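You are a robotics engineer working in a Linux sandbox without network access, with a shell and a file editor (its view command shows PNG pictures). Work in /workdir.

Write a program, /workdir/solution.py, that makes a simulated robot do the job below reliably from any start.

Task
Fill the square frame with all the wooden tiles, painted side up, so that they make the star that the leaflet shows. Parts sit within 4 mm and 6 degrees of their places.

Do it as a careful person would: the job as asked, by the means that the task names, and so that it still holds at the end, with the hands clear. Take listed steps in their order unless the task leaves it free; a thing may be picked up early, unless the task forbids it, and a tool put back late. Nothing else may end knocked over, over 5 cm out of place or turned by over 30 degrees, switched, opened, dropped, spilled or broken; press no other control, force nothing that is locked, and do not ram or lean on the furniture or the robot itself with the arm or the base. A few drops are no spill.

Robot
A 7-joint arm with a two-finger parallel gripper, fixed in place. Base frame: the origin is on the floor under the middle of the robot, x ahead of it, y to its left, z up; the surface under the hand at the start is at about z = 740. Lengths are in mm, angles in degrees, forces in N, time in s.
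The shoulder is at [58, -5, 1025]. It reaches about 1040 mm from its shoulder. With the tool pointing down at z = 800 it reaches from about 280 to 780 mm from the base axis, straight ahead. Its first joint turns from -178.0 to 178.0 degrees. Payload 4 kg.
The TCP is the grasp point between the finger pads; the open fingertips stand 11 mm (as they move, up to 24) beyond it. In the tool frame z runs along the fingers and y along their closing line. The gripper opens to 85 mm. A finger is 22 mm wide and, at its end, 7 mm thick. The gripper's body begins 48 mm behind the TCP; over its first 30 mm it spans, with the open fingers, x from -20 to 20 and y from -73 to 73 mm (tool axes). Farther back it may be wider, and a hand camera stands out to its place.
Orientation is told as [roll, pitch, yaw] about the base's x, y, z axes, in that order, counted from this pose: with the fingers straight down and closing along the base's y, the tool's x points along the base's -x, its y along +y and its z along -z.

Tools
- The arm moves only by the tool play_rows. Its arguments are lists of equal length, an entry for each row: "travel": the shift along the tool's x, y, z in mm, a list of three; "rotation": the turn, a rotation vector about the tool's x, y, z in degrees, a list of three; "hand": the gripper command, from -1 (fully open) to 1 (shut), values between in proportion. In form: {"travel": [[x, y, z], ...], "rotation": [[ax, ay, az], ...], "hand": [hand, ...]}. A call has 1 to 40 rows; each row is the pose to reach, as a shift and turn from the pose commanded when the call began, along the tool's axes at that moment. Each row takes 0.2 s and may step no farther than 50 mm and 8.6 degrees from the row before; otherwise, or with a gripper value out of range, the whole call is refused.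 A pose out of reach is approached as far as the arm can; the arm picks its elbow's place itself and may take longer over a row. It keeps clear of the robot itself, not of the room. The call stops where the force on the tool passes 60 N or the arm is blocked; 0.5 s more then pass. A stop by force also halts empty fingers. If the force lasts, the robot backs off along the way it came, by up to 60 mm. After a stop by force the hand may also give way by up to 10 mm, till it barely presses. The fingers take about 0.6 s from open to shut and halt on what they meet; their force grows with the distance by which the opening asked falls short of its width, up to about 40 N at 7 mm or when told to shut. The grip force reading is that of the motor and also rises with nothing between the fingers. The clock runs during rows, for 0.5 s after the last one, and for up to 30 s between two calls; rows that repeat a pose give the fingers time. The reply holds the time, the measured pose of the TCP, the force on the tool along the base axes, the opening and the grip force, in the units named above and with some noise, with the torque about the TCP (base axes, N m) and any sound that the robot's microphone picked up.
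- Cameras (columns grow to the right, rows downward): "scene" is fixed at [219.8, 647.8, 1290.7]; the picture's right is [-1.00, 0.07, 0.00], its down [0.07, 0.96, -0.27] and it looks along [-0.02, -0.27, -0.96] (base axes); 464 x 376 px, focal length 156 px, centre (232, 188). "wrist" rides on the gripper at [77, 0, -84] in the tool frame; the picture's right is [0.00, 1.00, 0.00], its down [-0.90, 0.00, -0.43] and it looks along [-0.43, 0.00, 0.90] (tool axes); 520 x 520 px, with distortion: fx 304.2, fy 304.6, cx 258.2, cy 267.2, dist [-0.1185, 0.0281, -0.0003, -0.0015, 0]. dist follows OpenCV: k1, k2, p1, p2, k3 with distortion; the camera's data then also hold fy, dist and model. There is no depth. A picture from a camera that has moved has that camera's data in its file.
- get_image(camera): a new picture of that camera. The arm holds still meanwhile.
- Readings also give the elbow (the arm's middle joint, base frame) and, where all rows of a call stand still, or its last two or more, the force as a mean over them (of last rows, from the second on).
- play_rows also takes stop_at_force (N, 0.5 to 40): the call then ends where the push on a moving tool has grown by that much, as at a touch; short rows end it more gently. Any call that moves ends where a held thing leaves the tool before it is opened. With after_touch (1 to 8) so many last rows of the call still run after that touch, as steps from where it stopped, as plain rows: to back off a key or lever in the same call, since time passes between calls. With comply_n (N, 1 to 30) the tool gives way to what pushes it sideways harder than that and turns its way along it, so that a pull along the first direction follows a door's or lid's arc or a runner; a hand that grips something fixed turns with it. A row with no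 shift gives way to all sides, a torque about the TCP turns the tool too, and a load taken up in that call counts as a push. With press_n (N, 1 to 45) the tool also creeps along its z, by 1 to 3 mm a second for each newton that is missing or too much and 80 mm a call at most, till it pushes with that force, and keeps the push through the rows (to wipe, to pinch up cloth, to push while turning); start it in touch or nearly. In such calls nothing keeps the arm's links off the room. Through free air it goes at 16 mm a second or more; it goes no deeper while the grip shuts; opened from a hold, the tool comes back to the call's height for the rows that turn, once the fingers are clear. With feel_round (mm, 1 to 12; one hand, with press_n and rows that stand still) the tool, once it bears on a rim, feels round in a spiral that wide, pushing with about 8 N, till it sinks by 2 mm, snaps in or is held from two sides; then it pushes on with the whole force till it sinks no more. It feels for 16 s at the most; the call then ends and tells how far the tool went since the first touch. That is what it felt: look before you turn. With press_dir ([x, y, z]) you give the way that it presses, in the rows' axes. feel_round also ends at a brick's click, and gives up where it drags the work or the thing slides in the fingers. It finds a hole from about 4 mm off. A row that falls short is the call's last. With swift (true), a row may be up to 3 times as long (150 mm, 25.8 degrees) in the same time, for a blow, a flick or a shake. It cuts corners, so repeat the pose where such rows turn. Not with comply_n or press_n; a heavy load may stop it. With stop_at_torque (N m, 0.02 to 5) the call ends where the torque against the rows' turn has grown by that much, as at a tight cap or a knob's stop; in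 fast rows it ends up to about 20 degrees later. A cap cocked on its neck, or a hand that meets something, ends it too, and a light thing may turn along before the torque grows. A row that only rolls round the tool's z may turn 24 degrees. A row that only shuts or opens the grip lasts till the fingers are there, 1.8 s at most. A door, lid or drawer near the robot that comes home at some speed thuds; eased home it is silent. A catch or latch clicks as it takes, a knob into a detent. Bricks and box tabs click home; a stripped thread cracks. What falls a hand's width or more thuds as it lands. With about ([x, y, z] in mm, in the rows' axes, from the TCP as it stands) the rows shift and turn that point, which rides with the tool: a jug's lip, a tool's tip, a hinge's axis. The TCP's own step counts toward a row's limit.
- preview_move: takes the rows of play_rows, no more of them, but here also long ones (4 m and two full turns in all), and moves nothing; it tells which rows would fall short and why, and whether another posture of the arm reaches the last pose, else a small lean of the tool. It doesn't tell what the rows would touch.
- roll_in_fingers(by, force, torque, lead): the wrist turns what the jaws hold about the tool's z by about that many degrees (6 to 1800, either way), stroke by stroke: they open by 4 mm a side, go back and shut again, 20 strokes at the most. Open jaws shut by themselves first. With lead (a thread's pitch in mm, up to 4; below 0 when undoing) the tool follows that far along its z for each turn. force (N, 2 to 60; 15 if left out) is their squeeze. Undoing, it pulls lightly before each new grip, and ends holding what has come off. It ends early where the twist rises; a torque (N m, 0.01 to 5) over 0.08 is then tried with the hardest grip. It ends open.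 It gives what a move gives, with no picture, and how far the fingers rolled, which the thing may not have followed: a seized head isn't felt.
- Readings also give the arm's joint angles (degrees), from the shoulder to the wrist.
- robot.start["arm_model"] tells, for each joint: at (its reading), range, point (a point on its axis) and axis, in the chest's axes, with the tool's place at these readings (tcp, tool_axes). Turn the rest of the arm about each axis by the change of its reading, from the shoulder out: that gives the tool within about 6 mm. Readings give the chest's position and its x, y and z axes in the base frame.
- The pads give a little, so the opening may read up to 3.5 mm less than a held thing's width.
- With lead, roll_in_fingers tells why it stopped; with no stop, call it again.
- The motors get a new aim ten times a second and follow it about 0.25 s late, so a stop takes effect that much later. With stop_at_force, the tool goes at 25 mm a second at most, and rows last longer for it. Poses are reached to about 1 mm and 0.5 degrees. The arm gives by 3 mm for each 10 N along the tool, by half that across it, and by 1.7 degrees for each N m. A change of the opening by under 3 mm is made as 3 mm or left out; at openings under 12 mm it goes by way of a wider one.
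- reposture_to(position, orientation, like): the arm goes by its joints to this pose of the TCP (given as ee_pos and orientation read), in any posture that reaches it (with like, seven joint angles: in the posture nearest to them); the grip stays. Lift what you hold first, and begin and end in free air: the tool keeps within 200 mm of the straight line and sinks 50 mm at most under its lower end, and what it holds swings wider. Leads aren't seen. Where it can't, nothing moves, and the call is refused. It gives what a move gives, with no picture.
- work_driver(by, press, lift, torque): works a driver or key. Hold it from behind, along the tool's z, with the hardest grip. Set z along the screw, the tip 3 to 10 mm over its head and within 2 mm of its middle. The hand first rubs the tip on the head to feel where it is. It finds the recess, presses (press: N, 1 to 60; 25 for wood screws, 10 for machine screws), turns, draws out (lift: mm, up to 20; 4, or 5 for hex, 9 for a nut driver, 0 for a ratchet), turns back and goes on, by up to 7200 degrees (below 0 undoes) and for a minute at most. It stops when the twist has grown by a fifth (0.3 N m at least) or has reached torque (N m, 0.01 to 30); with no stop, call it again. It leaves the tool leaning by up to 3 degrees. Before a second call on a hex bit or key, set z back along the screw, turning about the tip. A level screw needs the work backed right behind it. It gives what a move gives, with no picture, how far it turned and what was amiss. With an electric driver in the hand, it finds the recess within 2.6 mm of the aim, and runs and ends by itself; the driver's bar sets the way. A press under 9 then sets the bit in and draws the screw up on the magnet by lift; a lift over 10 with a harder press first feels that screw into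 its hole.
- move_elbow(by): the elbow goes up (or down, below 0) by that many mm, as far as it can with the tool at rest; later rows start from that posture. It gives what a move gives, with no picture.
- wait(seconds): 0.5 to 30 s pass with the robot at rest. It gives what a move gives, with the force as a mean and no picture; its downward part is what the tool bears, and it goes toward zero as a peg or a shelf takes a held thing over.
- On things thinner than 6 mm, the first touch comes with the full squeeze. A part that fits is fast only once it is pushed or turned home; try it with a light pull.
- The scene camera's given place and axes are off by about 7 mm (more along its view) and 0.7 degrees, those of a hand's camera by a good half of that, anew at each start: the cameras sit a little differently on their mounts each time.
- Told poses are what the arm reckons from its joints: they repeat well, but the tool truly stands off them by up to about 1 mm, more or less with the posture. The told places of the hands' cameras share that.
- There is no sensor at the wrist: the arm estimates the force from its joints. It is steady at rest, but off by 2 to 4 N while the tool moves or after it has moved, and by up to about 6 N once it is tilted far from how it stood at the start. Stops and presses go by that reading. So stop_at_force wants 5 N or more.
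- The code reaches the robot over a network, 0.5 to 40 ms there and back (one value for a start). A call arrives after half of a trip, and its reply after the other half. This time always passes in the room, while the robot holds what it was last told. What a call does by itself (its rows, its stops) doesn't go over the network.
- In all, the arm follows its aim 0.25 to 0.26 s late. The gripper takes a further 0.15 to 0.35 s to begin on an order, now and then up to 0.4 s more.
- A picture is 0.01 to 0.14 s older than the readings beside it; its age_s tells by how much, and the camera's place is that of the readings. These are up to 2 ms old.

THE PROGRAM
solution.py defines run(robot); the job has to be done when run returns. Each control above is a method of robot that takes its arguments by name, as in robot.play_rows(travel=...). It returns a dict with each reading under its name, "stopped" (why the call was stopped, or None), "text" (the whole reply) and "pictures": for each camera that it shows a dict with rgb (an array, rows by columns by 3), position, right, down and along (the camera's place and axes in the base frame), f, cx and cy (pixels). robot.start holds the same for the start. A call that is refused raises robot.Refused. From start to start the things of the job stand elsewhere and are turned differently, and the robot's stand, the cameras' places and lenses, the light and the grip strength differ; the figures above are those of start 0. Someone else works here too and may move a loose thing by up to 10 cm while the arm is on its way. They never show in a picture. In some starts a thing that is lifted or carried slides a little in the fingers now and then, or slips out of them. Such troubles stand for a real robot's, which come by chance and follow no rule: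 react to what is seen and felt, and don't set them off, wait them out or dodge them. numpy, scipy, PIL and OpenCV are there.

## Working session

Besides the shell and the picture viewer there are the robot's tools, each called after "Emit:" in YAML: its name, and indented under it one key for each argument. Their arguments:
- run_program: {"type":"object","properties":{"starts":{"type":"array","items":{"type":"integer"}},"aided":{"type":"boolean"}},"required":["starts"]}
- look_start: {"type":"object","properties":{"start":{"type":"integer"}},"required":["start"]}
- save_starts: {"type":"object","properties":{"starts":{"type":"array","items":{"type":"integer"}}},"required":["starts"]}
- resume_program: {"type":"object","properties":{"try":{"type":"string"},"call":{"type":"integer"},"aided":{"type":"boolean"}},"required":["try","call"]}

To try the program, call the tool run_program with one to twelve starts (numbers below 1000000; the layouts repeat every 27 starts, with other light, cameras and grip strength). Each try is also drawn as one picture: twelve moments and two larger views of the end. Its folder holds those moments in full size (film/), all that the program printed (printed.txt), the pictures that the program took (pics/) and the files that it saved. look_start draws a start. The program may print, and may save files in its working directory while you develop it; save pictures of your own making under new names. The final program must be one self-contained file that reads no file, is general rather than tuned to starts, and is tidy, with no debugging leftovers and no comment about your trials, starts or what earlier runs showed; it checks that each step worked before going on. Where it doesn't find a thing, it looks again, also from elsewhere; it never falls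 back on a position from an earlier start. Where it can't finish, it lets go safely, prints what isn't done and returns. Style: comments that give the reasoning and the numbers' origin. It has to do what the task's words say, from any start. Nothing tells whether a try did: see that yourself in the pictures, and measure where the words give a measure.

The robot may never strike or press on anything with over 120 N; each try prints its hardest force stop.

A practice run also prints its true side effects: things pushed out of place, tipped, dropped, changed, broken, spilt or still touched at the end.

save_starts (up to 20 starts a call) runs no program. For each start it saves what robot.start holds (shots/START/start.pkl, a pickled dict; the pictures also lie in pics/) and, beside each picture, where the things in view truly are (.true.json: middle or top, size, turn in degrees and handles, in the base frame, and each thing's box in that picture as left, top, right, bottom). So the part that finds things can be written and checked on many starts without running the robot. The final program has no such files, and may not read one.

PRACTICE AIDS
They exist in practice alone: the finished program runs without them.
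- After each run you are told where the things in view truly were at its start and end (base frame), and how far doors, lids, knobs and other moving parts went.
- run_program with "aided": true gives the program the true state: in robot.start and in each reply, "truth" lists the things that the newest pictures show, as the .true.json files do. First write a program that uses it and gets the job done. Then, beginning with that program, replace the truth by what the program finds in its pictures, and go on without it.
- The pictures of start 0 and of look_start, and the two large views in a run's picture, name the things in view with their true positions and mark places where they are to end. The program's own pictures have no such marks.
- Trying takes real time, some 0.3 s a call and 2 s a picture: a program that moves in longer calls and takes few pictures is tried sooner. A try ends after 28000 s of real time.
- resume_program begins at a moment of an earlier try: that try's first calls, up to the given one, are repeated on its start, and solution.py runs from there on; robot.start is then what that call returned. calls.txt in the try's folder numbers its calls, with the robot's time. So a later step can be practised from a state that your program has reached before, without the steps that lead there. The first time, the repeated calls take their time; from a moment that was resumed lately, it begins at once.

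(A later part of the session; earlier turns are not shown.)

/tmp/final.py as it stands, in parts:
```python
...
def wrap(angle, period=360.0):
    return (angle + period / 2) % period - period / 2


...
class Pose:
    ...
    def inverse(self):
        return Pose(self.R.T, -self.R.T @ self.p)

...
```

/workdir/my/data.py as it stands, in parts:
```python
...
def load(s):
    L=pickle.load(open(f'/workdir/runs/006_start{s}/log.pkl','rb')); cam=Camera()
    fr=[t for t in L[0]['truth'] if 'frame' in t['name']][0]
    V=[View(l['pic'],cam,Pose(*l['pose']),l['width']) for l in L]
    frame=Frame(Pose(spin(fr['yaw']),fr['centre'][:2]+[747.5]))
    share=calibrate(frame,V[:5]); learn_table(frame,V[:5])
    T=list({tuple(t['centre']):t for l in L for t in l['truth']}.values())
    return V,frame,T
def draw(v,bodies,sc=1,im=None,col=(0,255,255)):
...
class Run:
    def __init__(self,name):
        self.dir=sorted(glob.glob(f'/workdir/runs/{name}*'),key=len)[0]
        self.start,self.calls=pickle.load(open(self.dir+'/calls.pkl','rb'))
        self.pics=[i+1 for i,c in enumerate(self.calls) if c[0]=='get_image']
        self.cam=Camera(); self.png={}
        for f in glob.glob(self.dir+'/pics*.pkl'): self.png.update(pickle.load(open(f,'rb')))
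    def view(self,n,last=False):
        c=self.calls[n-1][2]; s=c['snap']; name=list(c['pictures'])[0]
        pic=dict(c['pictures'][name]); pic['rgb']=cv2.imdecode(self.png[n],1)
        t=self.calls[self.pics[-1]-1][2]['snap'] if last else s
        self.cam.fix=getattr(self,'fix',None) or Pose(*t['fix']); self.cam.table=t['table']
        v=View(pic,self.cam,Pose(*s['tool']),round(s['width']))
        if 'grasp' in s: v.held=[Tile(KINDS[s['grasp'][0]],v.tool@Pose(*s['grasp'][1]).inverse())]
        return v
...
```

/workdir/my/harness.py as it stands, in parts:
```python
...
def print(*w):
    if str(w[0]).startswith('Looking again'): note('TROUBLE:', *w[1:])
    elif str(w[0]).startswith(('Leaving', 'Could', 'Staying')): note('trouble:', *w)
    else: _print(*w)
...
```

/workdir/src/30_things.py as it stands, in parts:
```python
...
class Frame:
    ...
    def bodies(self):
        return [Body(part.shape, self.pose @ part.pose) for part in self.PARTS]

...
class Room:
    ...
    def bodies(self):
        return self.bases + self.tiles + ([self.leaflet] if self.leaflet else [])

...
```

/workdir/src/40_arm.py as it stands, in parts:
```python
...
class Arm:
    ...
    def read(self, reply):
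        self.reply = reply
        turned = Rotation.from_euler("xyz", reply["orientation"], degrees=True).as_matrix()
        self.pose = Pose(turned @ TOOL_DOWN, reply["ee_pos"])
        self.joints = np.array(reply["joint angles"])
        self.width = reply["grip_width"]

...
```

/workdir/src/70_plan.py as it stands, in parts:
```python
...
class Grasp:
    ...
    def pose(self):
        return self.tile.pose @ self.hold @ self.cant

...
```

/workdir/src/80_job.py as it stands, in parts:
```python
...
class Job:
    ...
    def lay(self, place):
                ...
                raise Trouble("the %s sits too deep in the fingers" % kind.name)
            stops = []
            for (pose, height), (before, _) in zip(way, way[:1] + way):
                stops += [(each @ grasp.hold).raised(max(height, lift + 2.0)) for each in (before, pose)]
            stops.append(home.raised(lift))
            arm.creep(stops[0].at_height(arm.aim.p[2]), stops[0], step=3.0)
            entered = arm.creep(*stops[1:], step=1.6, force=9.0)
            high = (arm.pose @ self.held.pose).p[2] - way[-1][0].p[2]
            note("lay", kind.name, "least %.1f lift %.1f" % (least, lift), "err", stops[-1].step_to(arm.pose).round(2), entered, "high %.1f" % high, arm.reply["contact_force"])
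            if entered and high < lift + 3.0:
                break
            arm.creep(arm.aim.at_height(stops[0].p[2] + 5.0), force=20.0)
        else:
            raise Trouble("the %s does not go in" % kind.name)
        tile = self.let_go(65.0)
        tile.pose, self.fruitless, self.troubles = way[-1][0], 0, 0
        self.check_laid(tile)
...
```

```bash
cd /workdir && cat > /tmp/g4.py <<'E'
exec(open('/workdir/my/data.py').read())
import re
k=0
for d in sorted(glob.glob('/workdir/runs/03[0-4]*')):
    S,C=pickle.load(open(d+'/calls.pkl','rb')); last=-9
    for i,c in enumerate(C):
        if 'out of reach' in (c[2].get('text') or ''):
            if i-last>3:
                prev=[x[2] for x in C[:i] if x[2].get('joint angles')][-1]
                line=[l for l in c[2]['text'].split('\n') if 'out of reach' in l][0]
                print(d[14:],i+1,len(c[1]['travel']),prev['joint angles'],'->',c[2]['joint angles'],c[2]['orientation'], line[:230] if k<3 else re.findall(r'[\d.]+',line)[:5]); k+=1
            last=i
print(S['arm_model']['range'])
r=Run('034_start520')
for n in [n for n in r.pics if n in range(318,331) or n in range(392,403)]:
    room=r.room(n); F=room.frame.pose
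    print(n,F.p.round(1),round(F.yaw,1),[(t.kind.name[0],*(F.inverse()@t.pose).p[:2].round(1),round(wrap(t.pose.yaw-F.yaw,90),1)) for t in room.framed][:0], ' '.join('%s(%.0f,%.0f,%.0f)'%(t.kind.name[0],*(F.inverse()@t.pose).p[:2],wrap(t.pose.yaw-F.yaw,90)) for t in room.framed))
E
python3 /tmp/g4.py
```

```text
030_start420 355 26 [104.6, 59.0, 15.5, 121.1, -26.7, -62.6, -9.8] -> [97.5, 54.5, -16.8, 97.9, -89.9, -67.2, 175.4] [43.7, -40.9, -25.2] out of reach, approached as far as the arm can: row 19 (row 19: joint 7 at its end (1 is at the shoulder); short by 1.0 mm and 3.0 degrees)
030_start474 363 26 [52.6, 62.1, -22.9, 121.5, 21.4, -63.1, 23.1] -> [110.7, 49.8, 13.4, 113.6, -65.3, -40.7, 171.3] [30.9, -52.1, 9.7] out of reach, approached as far as the arm can: row 21 (row 21: the arm would meet the robot's body; short by 1.0 mm and 4.0 degrees)
033_start520 292 7 [84.8, 73.3, 12.6, 131.7, 109.9, 70.1, 152.1] -> [112.8, 44.6, 56.0, 140.1, 113.0, 38.7, 175.2] [0.4, 75.6, -179.6] out of reach, approached as far as the arm can: row 6 (row 6: the arm would meet the robot's body; short by 33.0 mm and 0.0 degrees)
033_start520 381 16 [30.4, 61.3, 24.7, 48.6, -13.7, 89.2, 29.1] -> [110.1, 52.7, 23.0, 127.9, 80.8, 45.7, -173.6] [2.7, 63.4, -177.3] ['12', '12', '9.0', '3.0']
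033_start520 532 7 [102.0, 68.8, 44.1, 136.5, 139.2, 30.2, 131.9] -> [113.5, 43.7, 64.8, 137.7, 119.2, 17.0, 175.4] [0.1, 59.8, 179.1] ['4', '4', '9.0', '0.0']
033_start521 482 7 [107.1, 113.1, 75.6, 124.5, -116.8, 13.9, -0.2] -> [108.4, 104.5, 68.7, 125.8, -139.8, 4.5, 25.6] [-0.3, 78.0, 159.8] ['6', '6', '10.0', '0.0']
033_start522 539 25 [29.5, 72.0, -1.5, 44.3, 48.8, 81.1, 62.5] -> [108.7, 65.9, -12.5, 97.7, 84.7, 89.8, -161.6] [11.0, 76.8, -150.0] ['22', '22', '12.0', '3.0']
033_start524 33 20 [77.1, 76.4, 102.9, 134.0, -115.3, 68.2, 81.6] -> [57.2, 125.9, 142.3, 135.0, -132.6, 115.0, 175.4] [31.5, -37.7, -43.5] ['18', '18', '2', '7', '1']
033_start524 233 5 [20.2, 63.2, 36.9, 39.4, 146.8, -82.1, -153.4] -> [10.5, 65.8, 37.7, 1.8, 142.5, -110.6, -165.2] [0.3, 2.2, -155.8] ['4', '4', '4', '1', '19.0']
034_start520 113 7 [20.2, 72.5, 18.2, 129.1, -93.2, 94.1, -160.6] -> [41.1, 58.4, 52.0, 137.1, -86.0, 117.5, -175.4] [0.4, 75.5, -79.7] ['4', '4', '6', '7', '1']
034_start524 33 20 [77.3, 76.4, 102.7, 134.1, -115.4, 67.7, 81.4] -> [57.5, 126.1, 142.0, 135.4, -132.9, 114.8, 175.4] [32.0, -37.9, -43.7] ['18', '18', '2', '7', '1']
034_start524 128 11 [105.6, 51.8, 25.2, 135.5, -18.7, -48.7, 120.9] -> [100.5, 31.6, 24.7, 122.9, -38.8, -7.8, 157.3] [23.3, -30.9, 13.7] ['6', '6', '4.0', '7.0']
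034_start525 223 8 [-11.5, 52.2, -35.3, 117.8, 106.1, -27.1, -172.5] -> [22.8, 45.0, 12.2, 118.8, 91.0, -60.3, -175.6] [-29.4, -46.2, 132.8] ['2', '2', '7', '1', '7.0']
034_start525 449 5 [14.4, 64.4, 48.7, 41.6, 136.2, -81.9, -149.6] -> [1.8, 64.9, 51.0, 2.1, 129.8, -109.5, -165.2] [1.2, 4.0, -165.2] ['4', '4', '4', '1', '10.0']
034_start526 49 5 [31.5, 70.7, 71.9, 38.9, 115.4, -92.3, -145.5] -> [16.3, 65.8, 69.0, 1.8, 111.8, -111.1, -165.1] [0.7, 2.3, -150.7] ['4', '4', '4', '1', '20.0']
034_start527 126 5 [82.8, 72.0, -72.8, 44.2, -114.8, -91.3, 58.8] -> [99.8, 64.5, -69.3, 3.1, -112.1, -114.1, 80.3] [-0.2, -0.1, -176.6] ['5', '5', '4', '1', '25.0']
034_start527 671 21 [49.5, 73.9, -54.6, 102.4, 52.9, -7.6, 23.9] -> [99.3, 51.4, -21.9, 114.1, -87.8, -73.2, 175.1] [33.5, -50.3, -9.4] ['20', '20', '7', '1', '13.0']
[[-175.0, 175.0], [-126.0, 126.0], [-175.0, 175.0], [2.0, 145.0], [-175.0, 175.0], [-117.0, 117.0], [-175.0, 175.0]]
318 [454.8 433.8 747.6] 39.4 [] g(-57,-57,-0) g(57,57,0) g(-57,57,0) g(57,-57,-0) w(69,-0,0) w(1,-69,0) w(-69,0,0)
320 [454.8 433.8 747.6] 39.4 [] g(-57,-57,-0) g(57,57,0) g(-57,57,0) g(57,-57,-0) w(69,-0,0) w(1,-69,0) w(-69,0,0)
322 [454.8 433.8 747.6] 39.4 [] g(-57,-57,-0) g(57,57,0) g(-57,57,0) g(57,-57,-0) w(69,-0,0) w(1,-69,0) w(-69,0,0)
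324 [454.8 433.8 747.6] 39.4 [] g(-57,-57,-0) g(57,57,0) g(-57,57,0) g(57,-57,-0) w(69,-0,0) w(1,-69,0) w(-69,0,0)
326 [454.8 433.8 747.6] 39.4 [] g(-57,-57,-0) g(57,57,0) g(-57,57,0) g(57,-57,-0) w(69,-0,0) w(1,-69,0) w(-69,0,0)
328 [454.8 433.8 747.6] 39.4 [] g(-57,-57,-0) g(57,57,0) g(-57,57,0) g(57,-57,-0) w(69,-0,0) w(1,-69,0) w(-69,0,0)
330 [454.8 433.8 747.6] 39.4 [] g(-57,-57,-0) g(57,57,0) g(-57,57,0) g(57,-57,-0) w(69,-0,0) w(1,-69,0) w(-69,0,0)
395 [455.2 433.9 747.6] 39.4 [] g(-57,-57,-0) g(57,57,0) g(-57,57,0) w(0,-69,-0) w(-69,0,0) g(57,-56,-0)
401 [455.2 434.  747.6] 39.5 [] g(-57,-57,-0) g(57,57,0) g(-57,57,0) w(0,-69,-0) w(-69,0,0) g(57,-56,-0) w(69,-0,-0)
```

```bash
cd /workdir && cat > /tmp/g5.py <<'E'
exec(open('/workdir/my/data.py').read())
r=Run('034_start524')
for k in list(range(121,129))+list(range(136,141))+list(range(148,158)):
    c=r.calls[k-1]
    if c[0]!='get_image': print(k,c[0][:6],len(c[1].get('travel',[])),c[2].get('ee_pos'),c[2].get('orientation'),c[2].get('contact_force'),c[2].get('grip_width'),c[2].get('joint angles'),c[2].get('stopped'))
ims=[]
for n in [n for n in r.pics if 113<n<165][::2][:6]:
    v=r.view(n); room=r.room(n); im=draw(v,room.frame.bodies[1:]+room.tiles); cv2.putText(im,str(n),(5,25),0,0.9,(255,0,0),2); ims.append(cv2.resize(im,(400,400),interpolation=cv2.INTER_AREA))
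while len(ims)%3: ims.append(ims[0]*0)
cv2.imwrite('/tmp/g1.png',np.vstack([np.hstack(ims[i:i+3]) for i in range(0,len(ims),3)])[...,::-1])
E
python3 /tmp/g5.py
```

```text
122 play_r 1 [210.9, 487.2, 809.6] [37.3, -41.8, 4.9] [0.3, -2.0, -2.6] 82.6 [107.6, 50.2, 25.0, 137.5, -21.1, -48.5, 121.5] None
123 play_r 14 [239.9, 524.5, 777.3] [37.2, -41.8, 5.3] [0.8, -1.8, -1.6] 82.6 [102.0, 56.0, 24.6, 129.7, -16.8, -47.7, 120.5] None
124 play_r 1 [239.8, 524.5, 777.5] [37.3, -41.8, 5.3] [0.4, -1.7, -1.7] 0.0 [102.1, 56.0, 24.6, 129.7, -16.8, -47.7, 120.5] None
125 play_r 1 [239.8, 524.5, 777.6] [37.3, -41.8, 5.3] [0.5, -1.7, -1.7] 82.9 [102.1, 56.0, 24.6, 129.7, -16.8, -47.7, 120.5] None
126 play_r 9 [220.8, 499.1, 801.9] [37.3, -41.8, 5.3] [2.0, -3.0, -2.8] 82.9 [105.6, 51.8, 25.2, 135.3, -18.6, -48.5, 120.9] None
127 play_r 1 [220.6, 498.1, 801.7] [37.3, -41.8, 5.3] [2.0, -2.8, -2.8] 85.1 [105.6, 51.8, 25.2, 135.5, -18.7, -48.7, 120.9] None
128 play_r 11 [219.2, 507.9, 865.5] [23.3, -30.9, 13.7] [0.5, -1.4, -0.8] 85.1 [100.5, 31.6, 24.7, 122.9, -38.8, -7.8, 157.3] None
136 play_r 20 [214.3, 490.8, 864.6] [-22.6, 48.3, -154.9] [0.3, -2.0, -1.7] 85.1 [63.0, 41.7, -33.6, 134.8, -48.4, -60.3, 7.3] None
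137 play_r 6 [213.2, 489.0, 810.0] [-37.8, 41.8, -175.2] [1.0, -1.6, -1.2] 85.1 [63.7, 55.2, -33.9, 135.9, -41.1, -74.8, -13.9] None
139 play_r 9 [193.9, 462.7, 833.4] [-37.8, 41.7, -175.2] [0.9, -2.9, -2.0] 85.1 [66.3, 51.5, -36.2, 140.9, -46.0, -76.9, -16.4] None
140 play_r 13 [281.4, 527.1, 865.1] [0.2, -0.2, 150.5] [-0.5, 0.4, 0.4] 85.1 [41.6, 57.5, -57.2, 72.4, -132.8, -74.2, 52.6] None
148 play_r 9 [222.6, 509.1, 815.8] [21.6, -31.8, 11.1] [0.6, -2.2, -0.8] 85.1 [43.9, 61.4, -65.2, 119.9, 112.6, 71.7, 27.1] None
150 play_r 1 [222.8, 509.8, 816.4] [21.6, -31.8, 11.1] [0.8, -2.1, -1.1] 82.6 [43.8, 61.4, -65.2, 119.8, 112.5, 71.6, 27.3] None
151 play_r 13 [245.3, 534.6, 773.1] [21.6, -31.8, 10.0] [0.1, -1.3, -0.8] 82.6 [44.4, 67.4, -60.9, 114.6, 118.1, 70.1, 27.9] None
152 play_r 1 [244.1, 534.7, 777.0] [22.1, -31.7, 9.9] [-1.5, -4.8, 6.2] 3.5 [44.1, 67.0, -61.2, 114.9, 118.1, 69.9, 27.8] None
153 play_r 1 [244.1, 534.7, 778.7] [22.3, -31.8, 9.8] [1.0, -1.4, -0.3] 81.9 [44.1, 66.7, -61.1, 115.1, 118.2, 69.9, 27.6] None
154 play_r 10 [228.5, 516.7, 804.9] [21.8, -31.6, 10.0] [0.9, -1.0, -0.9] 81.9 [44.3, 62.7, -63.5, 118.3, 113.7, 70.9, 26.6] None
155 play_r 1 [228.6, 516.7, 804.8] [21.8, -31.5, 10.0] [0.9, -1.0, -0.8] 84.8 [44.3, 62.7, -63.5, 118.3, 113.7, 70.9, 26.6] None
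156 play_r 7 [228.4, 517.1, 1061.1] [21.8, -31.5, 10.0] [0.9, -1.8, -1.7] 84.8 [32.2, 39.5, -87.1, 99.9, 78.4, 75.8, 61.8] None
157 repost 0 [303.0, 346.5, 1060.7] [0.1, 0.0, -35.0] [0.0, 0.0, 0.5] 84.8 [54.4, 15.7, -0.5, 85.2, 0.2, 79.0, 90.1] None
```

View /tmp/g1.png

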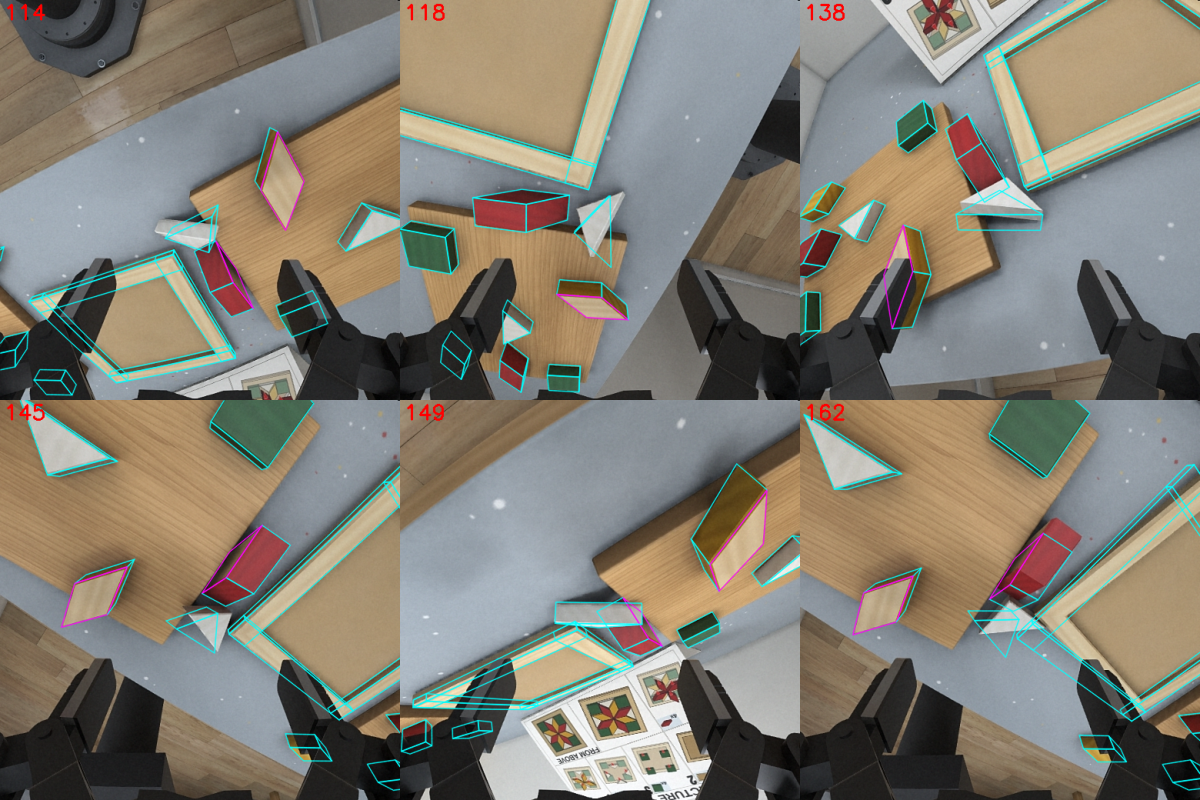

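```bash
cd /workdir && wc -l src/*.py && cat src/80_job.py
```

```text
   124 src/10_base.py
   110 src/20_shapes.py
    32 src/25_hand.py
   161 src/30_things.py
   176 src/40_arm.py
   210 src/50_view.py
   163 src/60_find.py
   320 src/65_tiles.py
   339 src/70_plan.py
   474 src/80_job.py
  2109 total


# ----------------------------------------------------------------- the job

class Job:
    def __init__(self, robot):
        self.robot, self.arm, self.camera = robot, Arm(robot), Camera()
        self.room = None
        self.grasp = None    # while a tile is held
        self.source = None   # the tool's pose where that tile was taken
        self.subject = None  # the tile that is being worked on
        self.fruitless = 0   # steps since a tile was last laid
        self.troubles = 0    # the same for steps that went wrong
        self.focus = None    # where to look first if something goes wrong

    # ---- moving and looking

    @property
    def held(self):
        """The held tile in the tool's axes."""
        hold = self.grasp and self.grasp.hold
        return hold and Tile(self.grasp.tile.kind, Pose(orthonormal(hold.R), hold.p).inverse())

    def way(self, start, joints, goal):
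        """Legs to the goal, or None. Till the room is known, the hand stays high and goes straight."""
        if self.room:
            return route(self.room, self.arm, start, joints, goal, self.arm.width, self.held)[0]
        return self.arm.legs(start, joints, [goal])[0]

    def go(self, goal):
        """Move the hand by a clear way; if it is empty, by way of the plain posture where that helps."""
        arm = self.arm
        legs = self.way(arm.aim, arm.joints, goal)
        if not self.grasp and (arm.wound or not legs) and self.way(arm.plain_pose, arm.plain_joints, goal):
            note("unwind", arm.joints)
            try:
                arm.unwind()
            except Trouble as trouble:
                print("Staying in this posture:", trouble)
            legs = self.way(arm.aim, arm.joints, goal)
        if not legs:
            raise Trouble("no clear way to %s" % goal.p.round())
        arm.travel(legs)

    def picture(self):
        picture = self.robot.get_image(camera="wrist")["pictures"]["wrist"]
        view = View(picture, self.camera, self.arm.pose, round(self.arm.width))
        if self.grasp:
            view.held = [Tile(self.held.kind, self.arm.pose @ self.held.pose)]
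        return view

    def pictures(self, poses):
        """A picture from each of the poses that the arm can get to."""
        views = []
        for pose in poses:
            if not self.room or self.room.clearance(*stack([pose]), 85.0)[0] > 8.0:
                try:
                    self.go(pose)
                    views.append(self.picture())
                except Trouble as trouble:
                    print("Leaving out a view:", trouble)
        return views

    def circle(self, point, height, sides, back=0.0):
        """Poses that look at a point from these sides, beginning with the nearer end."""
        if abs(self.arm.joints[6] - 170.0 - sides[0] * 0.85) > abs(self.arm.joints[6] - 170.0 - sides[-1] * 0.85):
            sides = sides[::-1]
        return [self.arm.view_pose(point, height, side, back) for side in sides]

    def glances(self):
        """Pictures that may show the frame: the scene camera's, then the wrist
        camera's from over the part of the table that the scene camera is aimed at."""
        arm, scene = self.arm, View(self.robot.get_image(camera="scene")["pictures"]["scene"], Camera())
        yield scene
        azimuth = arm.azimuth(scene.on_level([scene.centre], TABLE)[0])
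        for side, aside in itertools.product((-180.0, -30.0), (0.0, -22.0, 22.0)):
            point = np.r_[(arm.shoulder + along(azimuth + aside) * 540.0)[:2], TABLE]
            yield from self.pictures([arm.view_pose(point, 330.0, side)])

    def find_the_frame(self):
        """Find the frame from afar, make sure of it from above, and calibrate the wrist camera on it."""
        arm = self.arm
        for glance in self.glances():
            seen = find_frame(glance, arm.shoulder, arm.REACH + 40.0)
            views = seen and self.pictures([arm.view_pose(seen.p, 260.0, -30.0)])
            seen = views and find_frame(views[0], seen.p)
            views = seen and self.pictures([arm.view_pose(seen.at_height(TABLE + FLOOR).p, height, side)
                                            for height, side in ((150, -30), (120, -115), (150, -205), (120, -295))])
            frame = views and measure_frame(seen.p, views)
            if frame:
                learn_table(frame, views)
                note("camera", self.camera.fix.p.round(2), "frame", frame.pose.p.round(1), round(frame.pose.yaw, 1))
                return frame, views
            self.camera.fix = Pose()
        raise Trouble("the frame was not found")

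    def survey(self, frame, views=(), wider=False):
        """Look over the table to both sides of the frame and take stock."""
        arm = self.arm
        azimuth = arm.azimuth(frame.pose.p)
        ahead = azimuth + wrap(frame.pose.yaw - azimuth, 90.0)
        # Each station is so far to the left of the frame and beyond it, with the camera to that side.
        # A picture covers some 500 mm, so each part of the table shows in several, from different sides.
        if wider:
            stations = ((-420, 90, -280), (-200, 120, -150), (-300, -110, -40), (0, -110, -60),
                        (300, -110, -40), (200, 120, -170), (400, 90, -260))
        else:
            stations = ((200, -40, -295), (370, -30, -265), (330, 0, -170), (370, -20, -70), (170, -30, -35),
                        (-170, -30, -35), (-370, -20, -60), (-330, 0, -170), (-370, -40, -260), (-190, -40, -290))
        origin, height = Pose(spin(ahead), frame.pose.p), 290.0 if wider else 250.0
        views = list(views) + self.pictures([arm.view_pose(origin([far, left, 0.0]), height, side)
                                             for left, far, side in stations])
        if self.room is None:
            calibrate(frame, views)   # only views from well aside show how the camera is turned about the fingers
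            self.room = Room(frame)
            self.room.table = find_table(frame, views)
            # A wall may stand at any edge of the table, except toward the robot.
            ring = [arm.shoulder + along(angle) * 380.0 for angle in range(0, 360, 30)]
            self.room.bounds = Body(Prism(hull(np.vstack([self.room.table.corners, ring])), 4000.0), Pose())
        room = self.room
        if not wider or len(room.boards) < 2:
            room.boards = max(find_boards(frame, room.table, views), room.boards, key=len)
        if not wider or not room.leaflet:
            room.leaflet = find_leaflet(frame, views) or room.leaflet
        for kind, place in update_tiles(views, room):
            if room.missing(kind) > 0 and not room.explains(kind, place):
                self.look_closely(place)
        # A fifth tile of a kind is one that has left its old place unseen.
        for kind in KINDS:
            for tile in [tile for tile in room.tiles if tile.kind is kind and self.room.missing(kind) < 0]:
                self.look_closely(tile.pose.p)

    def look_closely(self, point, height=100.0):
        """Look at a place from three sides and bring the tiles there up to date."""
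        room, point = self.room, np.r_[point[:2], TABLE + 25.0]
        self.arm.set_opening(85.0)
        views = self.pictures(self.circle(point, height, (-50, -165, -280), 35.0))
        # Next to the leaflet or a wall it takes views from higher up, and then from farther in.
        inward = unit(room.frame.pose.p - point) * [120.0, 120.0, 0.0]
        for aim, rise, sides in ((point, 50.0, (-105, -225)), (point + inward, 100.0, (-50, -165, -280))):
            if len(seeing(views, point, room)) < 3:
                views += self.pictures(self.circle(aim, height + rise, sides))
        if np.linalg.norm(point - room.frame.pose.p) < 130.0 and views and not follow_frame(views, room):
            self.refind_frame()
        reach = 110.0 * (height < 150.0)
        unexplained = update_tiles(views, room, room.tiles_within(point, reach))
        for tile in room.tiles_within(point, reach / 2):
            tile.examined = True
        return unexplained

    def refind_frame(self):
        """The frame has been moved: find it again, and keep what lies in it with it."""
        room = self.room
        for side in (-60.0, -180.0, -290.0):
            for view in self.pictures([self.arm.view_pose(room.frame.pose.p, 280.0, side)]):
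                seen = find_frame(view, room.frame.pose.p)
                found = seen and Frame(seen.at_height(TABLE + FLOOR))
                if found and fit([found], [view], FLAT, room.tiles) > 0.6:
                    yaw = room.frame.pose.yaw + wrap(found.pose.yaw - room.frame.pose.yaw, 90.0)
                    motion = Pose(spin(yaw), found.pose.p) @ room.frame.pose.inverse()
                    for thing in room.framed + [room.frame]:
                        thing.pose = motion @ thing.pose
                    return
        raise Trouble("the frame was not found again")

    def take_stock(self, point):
        """After something unforeseen at this point: look there, then ever wider till all tiles are known."""
        unexplained = self.look_closely(point)
        if any(self.room.missing(kind) for kind in KINDS):
            unexplained = self.look_closely(point, 210.0)
        for kind, place in unexplained:
            if self.room.missing(kind) > 0:
                self.look_closely(place)
        for wider in (False, True):
            if any(self.room.missing(kind) for kind in KINDS):
                self.survey(self.room.frame, wider=wider)

    # ---- handling tiles

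    def look_before(self, tile, pose):
        """Go to a pose over a tile and have a last look at it and its surroundings."""
        room = self.room
        self.focus, self.subject = tile.pose.p, tile
        self.go(pose)
        view = self.picture()
        view.colours = colour_maps(view, room)
        if not follow_tile(tile, view, room):
            raise Trouble("the %s is not where it was" % tile.kind.name)
        # After a mishap the surroundings have been looked at closely, which outweighs one view.
        if not tile.mishaps and strays(view, room, tile.pose.p, 75.0):
            raise Trouble("something new lies by the %s" % tile.kind.name)

    def take(self, grasp):
        """Pick a tile up."""
        arm, room, tile = self.arm, self.room, grasp.tile
        note("take", tile.kind.name, tile.pose.p.round(1), "tilt %.0f cost %.1f" % (tile.tilt, grasp.cost), grasp.pose.R[:, 2].round(2), grasp.opening)
        self.look_before(tile, grasp.stand_off)
        arm.set_opening(grasp.opening)
        if not arm.creep(grasp.pose @ Pose(p=-30.0 * UP), grasp.pose):
            raise Trouble("the fingers met something on the way to the %s" % tile.kind.name)
        self.source = arm.aim
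        # The fingers centre the tile between them, wherever along them it lies.
        grasp.hold = grasp.hold @ Pose(p=grasp.pose.local(arm.pose.p) * [1, 0, 1])
        arm.set_opening(0.0)
        note("width", arm.width, grasp.width, arm.reply["grasp_force"])
        # The pads give by up to 3.5 mm; any other opening means an empty or crooked grip.
        if abs(arm.width - grasp.width + 0.5) > 3.5:
            arm.set_opening(grasp.opening)
            raise Trouble("the fingers did not close on the %s as they should" % tile.kind.name)
        room.tiles.remove(tile)
        self.grasp = grasp
        lifted = arm.aim.raised(20.0)
        if not arm.creep(lifted, force=15.0) or not arm.play(arm.line(lifted, lifted.raised(20.0), 0, 10.0)):
            raise Trouble("the %s did not come up" % tile.kind.name)

    def holding(self):
        """Is a tile in the hand? The fingers are told to shut, so they do once it has slipped out."""
        if self.grasp and self.arm.width < self.grasp.width - 12.0:
            self.grasp, self.focus = None, self.arm.pose.p
        return bool(self.grasp)

    def check_hold(self):
        """A picture in which the held tile has been measured; raises Trouble if it is gone."""
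        if not self.holding():
            raise Trouble("the tile has slipped out")
        view = self.picture()
        made_out = follow_held(view.held[0], view, self.room)
        if made_out:
            self.grasp.hold = view.held[0].pose.inverse() @ view.tool
        return view, made_out

    def let_go(self, back):
        """Open a little and draw the fingers back, slowly while they are beside the tile."""
        arm, tile = self.arm, self.grasp.tile
        tile.pose, tile.examined, tile.crowds = arm.pose @ self.held.pose, False, False
        self.room.tiles.append(tile)
        self.grasp, self.focus = None, tile.pose.p
        arm.set_opening(min(arm.width + LET_GO, 85.0))
        out = arm.aim.shifted(WAY_OUT * way_out(arm.aim.R))
        arm.play(arm.line(arm.aim, out, 0, 5.0) + arm.line(out, out @ Pose(p=(WAY_OUT - back) * UP), 0, 20.0))
        return tile

    def set_down(self):
        """Put the held tile on a free spot, as near to painted side up as the hold allows."""
        arm, room, grasp = self.arm, self.room, self.grasp
        self.check_hold()
        release = Release(grasp.tile.kind, grasp.hold, grasp.width)
        pose = plan_setting(release, room, arm, arm.aim, arm.joints)
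        if pose is None:
            raise Trouble("no free spot for the %s" % grasp.tile.kind.name)
        note("set down", pose.p.round(), "fall %.0f cost %.1f" % (release.fall, release.cost), release.down.round(2))
        self.go(pose.raised(30.0))
        arm.creep(pose.raised(10.0))
        # The tile has to stand on its edge before the fingers open; 1 mm too far presses with about 5 N.
        arm.creep(pose.raised(-1.0), step=2.0, force=14.0)
        self.take_stock(self.let_go(45.0).pose.p)

    def slide(self, tile, pose, shift, dragging):
        """Push a tile with the shut fingers, or drag it: they grip better than what it lies on does."""
        arm = self.arm
        note("slide", tile.kind.name, tile.pose.p.round(1), shift.round(), pose.R[:, 2].round(2), dragging)
        self.look_before(tile, pose.raised(STAND_OFF))
        arm.set_opening(0.0)
        touched = not arm.creep(pose.raised(-10.0 * dragging), step=4.0, force=6.0)
        if dragging and touched:
            down = (-UP @ arm.aim.R).tolist()
            arm.play(arm.line(arm.aim, arm.aim.shifted(shift), 0, 2.5), press_n=6.0, press_dir=down)
        elif not dragging and not touched:
            arm.creep(pose.shifted(shift), step=3.0)
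        arm.creep(arm.aim.raised(STAND_OFF), force=20.0)
        arm.aim = arm.pose   # pressing shifts the pose that the robot counts from
        self.take_stock(tile.pose.p + shift / 2)

    def lay(self, place):
        """Lower the held tile into its place, steering by one picture that shows both."""
        arm, room, grasp = self.arm, self.room, self.grasp
        kind = grasp.tile.kind
        for attempt in range(4):
            self.go((room.frame.pose @ place @ grasp.hold).raised(hover_height(room) + 3.0 * attempt))
            view, made_out = self.check_hold()
            self.focus = room.frame.pose.p
            if not made_out:
                raise Trouble("the held %s was not made out" % kind.name)
            if not follow_frame([view], room):
                self.refind_frame()
                continue
            if not grasp.tile.mishaps and strays(view, room, room.frame.pose(place.p), 70.0):
                raise Trouble("something new lies in the frame")
            goal = room.frame.pose @ place
            way, least = plan_entry(kind, goal, room)
            if least < -1.2:
                # That is more than the bevel pushes aside. If it is so a second time, after
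                # a closer look, the neighbour that crowds in most has to be laid anew.
                if grasp.tile.mishaps and room.framed:
                    min(room.framed, key=lambda other: other.gaps(kind.shape, *stack([goal]))[0]).crowds = True
                raise Trouble("the slot for the %s is too narrow" % kind.name)
            # It goes down till it nearly lies on the floor, or the fingers nearly on its neighbours.
            home, lifts = way[-1][0] @ grasp.hold, np.arange(0.4, 12.0, 0.4)
            R, p = stack([home.raised(z) for z in lifts])
            clear = np.minimum(room.clearance(R, p, grasp.width), room.clearance(R, p, grasp.width + LET_GO))
            lift = lifts[np.argmax(clear > 0.6)]
            if lift > 5.5 or clear.max() <= 0.6:
                raise Trouble("the %s sits too deep in the fingers" % kind.name)
            stops = []
            for (pose, height), (before, _) in zip(way, way[:1] + way):
                stops += [(each @ grasp.hold).raised(max(height, lift + 2.0)) for each in (before, pose)]
            stops.append(home.raised(lift))
            arm.creep(stops[0].at_height(arm.aim.p[2]), stops[0], step=3.0)
            entered = arm.creep(*stops[1:], step=1.6, force=9.0)
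            high = (arm.pose @ self.held.pose).p[2] - way[-1][0].p[2]
            note("lay", kind.name, "least %.1f lift %.1f" % (least, lift), "err", stops[-1].step_to(arm.pose).round(2), entered, "high %.1f" % high, arm.reply["contact_force"])
            if entered and high < lift + 3.0:
                break
            arm.creep(arm.aim.at_height(stops[0].p[2] + 5.0), force=20.0)
        else:
            raise Trouble("the %s does not go in" % kind.name)
        tile = self.let_go(65.0)
        tile.pose, self.fruitless, self.troubles = way[-1][0], 0, 0
        self.check_laid(tile)

    def check_laid(self, tile):
        """Measure the tile just laid and those that it may have pushed."""
        room = self.room
        self.arm.set_opening(85.0)
        view = self.picture()
        view.colours = colour_maps(view, room)
        if not follow_frame([view], room):
            raise Trouble("the frame is not where it was")
        if not follow_tile(tile, view, room):
            raise Trouble("the %s does not lie as it should" % tile.kind.name)
        # Neighbours are partly hidden, so it takes a clear fit to show that one has moved.
        for other in room.tiles_within(tile.pose.p, 75.0):
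            if other is not tile and other in room.framed and seeing([view], other.pose.p, room):
                other.examined &= not follow_tile(other, view, room, 0.75)

    # ---- the order of the work

    def progress(self):
        """The places still open, as (kind, pose in the frame's axes), and the tiles not in a place.
        A tile next to the open place of a lower one has to come out again, to make way for the fingers."""
        room, places, loose = self.room, [], list(self.room.tiles)
        for kind, pose, outward in star():
            in_the_way = any(lower.height < kind.height and np.linalg.norm(place.p - pose.p) < 50.0
                             for lower, place in places)
            for tile in loose:
                local = room.frame.pose.inverse() @ tile.pose
                # The task allows 4 mm and 6 degrees; the rest is kept for errors of measuring.
                if (tile.kind is kind and not tile.crowds and not in_the_way and np.linalg.norm(local.p - pose.p) < 3.5
                        and np.hypot(tile.tilt, wrap(local.yaw - pose.yaw, kind.period)) < 4.5):
                    loose.remove(tile)
                    break
            else:
                places.append((kind, pose.shifted(outward)))
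        return places, loose

    def step(self, places, loose):
        """Lay one tile of the leaflet's present step, or bring one nearer to being laid."""
        arm, room = self.arm, self.room
        kind = places[0][0]
        tiles = [tile for tile in loose if tile.kind is kind]
        if not tiles:
            raise Trouble("a %s is missing" % kind.name)
        # A tile that lies astray in the frame is in the way of all others, so it goes first.
        tiles = [tile for tile in loose if tile in room.framed] or tiles
        # Turning a tile from its back takes four steps at most; more count as mishaps.
        self.fruitless += 1
        for tile in tiles:
            tile.mishaps = max(tile.mishaps, self.fruitless - 5)
        tiles.sort(key=lambda tile: (tile.mishaps, not tile.flat, np.linalg.norm(tile.pose.p - room.frame.pose.p)))
        for tile in tiles:
            if not tile.examined and (not tile.flat or tile in room.framed):
                # A look at one tile must not undo those at its neighbours, or they would take turns for ever.
                examined = [other for other in tiles if other.examined or other is tile]
                self.look_closely(tile.pose.p)
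                for other in examined:
                    other.examined = True
                return
            plan = tile.kind is kind and plan_laying(tile, [pose for each, pose in places if each is kind], room, arm)
            if plan:
                self.take(plan[0])
                return self.lay(plan[1])
        # If none of them can be gripped at all, what stands next to them is cleared away, the tallest first.
        beside = [other for other in room.tiles
                  if other not in tiles and any(other.distance(tile.pose.p) < 45.0 for tile in tiles)]
        for tile in tiles + sorted(beside, key=lambda other: -other.top):
            grasp = plan_fetching(tile, room, arm)
            if grasp:
                self.take(grasp)
                return self.set_down()
        for tile in tiles:
            plan = plan_sliding(tile, room, arm)
            if plan:
                return self.slide(tile, *plan)
        self.focus = tiles[0].pose.p
        raise Trouble("no %s can be taken" % tiles[0].kind.name)

    def empty_hand(self):
        """Put down what the hand still holds: on a free spot, or else where it came from."""
        arm = self.arm
        if self.holding():
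            try:
                arm.creep(arm.aim.raised(max(FLIGHT - arm.aim.p[2], 1.0)), force=20.0)
                self.set_down()
            except Trouble as trouble:
                print("Could not set the tile aside:", trouble)
        if self.holding():
            self.go(self.source.raised(40.0))
            arm.creep(self.source, step=3.0, force=6.0)
            self.take_stock(self.let_go(45.0).pose.p)

    def recover(self):
        """After trouble: empty the hand, lift it off the work and look at what has happened."""
        arm = self.arm
        if self.subject:
            self.subject.mishaps += 1
        self.subject = None
        self.holding()
        point = self.focus
        self.empty_hand()
        if arm.aim.p[2] < FLIGHT:
            arm.creep(arm.aim @ Pose(p=-40.0 * UP), force=20.0)
        self.take_stock(point)

    def work(self):
        frame, views = self.find_the_frame()
        self.focus = frame.pose.p
        self.survey(frame, views)
        if any(self.room.missing(kind) for kind in KINDS):
            self.survey(frame, wider=True)
        upset = False
        # 16 tiles take some 25 steps; the rest is for mishaps.
        for _ in range(100):
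            try:
                if upset:
                    self.recover()
                upset, self.subject = False, None
                places, loose = self.progress()
                if places:
                    self.step(places, loose)
                    continue
                self.look_closely(self.room.frame.pose.p, 130.0)
                if not self.progress()[0]:
                    return
                for tile in self.room.tiles:
                    tile.examined = False   # one look is too little to take a laid tile out for
            except Trouble as trouble:
                print("Looking again:", trouble)
                self.troubles, upset = self.troubles + 1, True
                if self.troubles > 10:
                    raise

    def withdraw(self):
        """End with an empty hand, well over the work."""
        arm = self.arm
        try:
            self.empty_hand()
        except Trouble as trouble:
            print("Could not put the tile back:", trouble)
        if self.holding():
            # With no way to a good place, the tile is let down on what lies under it.
            arm.creep(arm.aim.at_height(TABLE + 15.0), step=3.0, force=6.0)
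            self.let_go(45.0)
        arm.creep(arm.aim.at_height(max(arm.aim.p[2], TABLE + 150.0)), step=20.0, force=20.0)


def run(robot):
    job = Job(robot)
    for part in (job.work, job.withdraw):
        try:
            part()
        except Trouble as trouble:
            print("Stopped:", trouble)
    places = job.progress()[0] if job.room else list(star())
    print("Not laid: " + ", ".join(place[0].name for place in places) if places else "The star is complete.")
```

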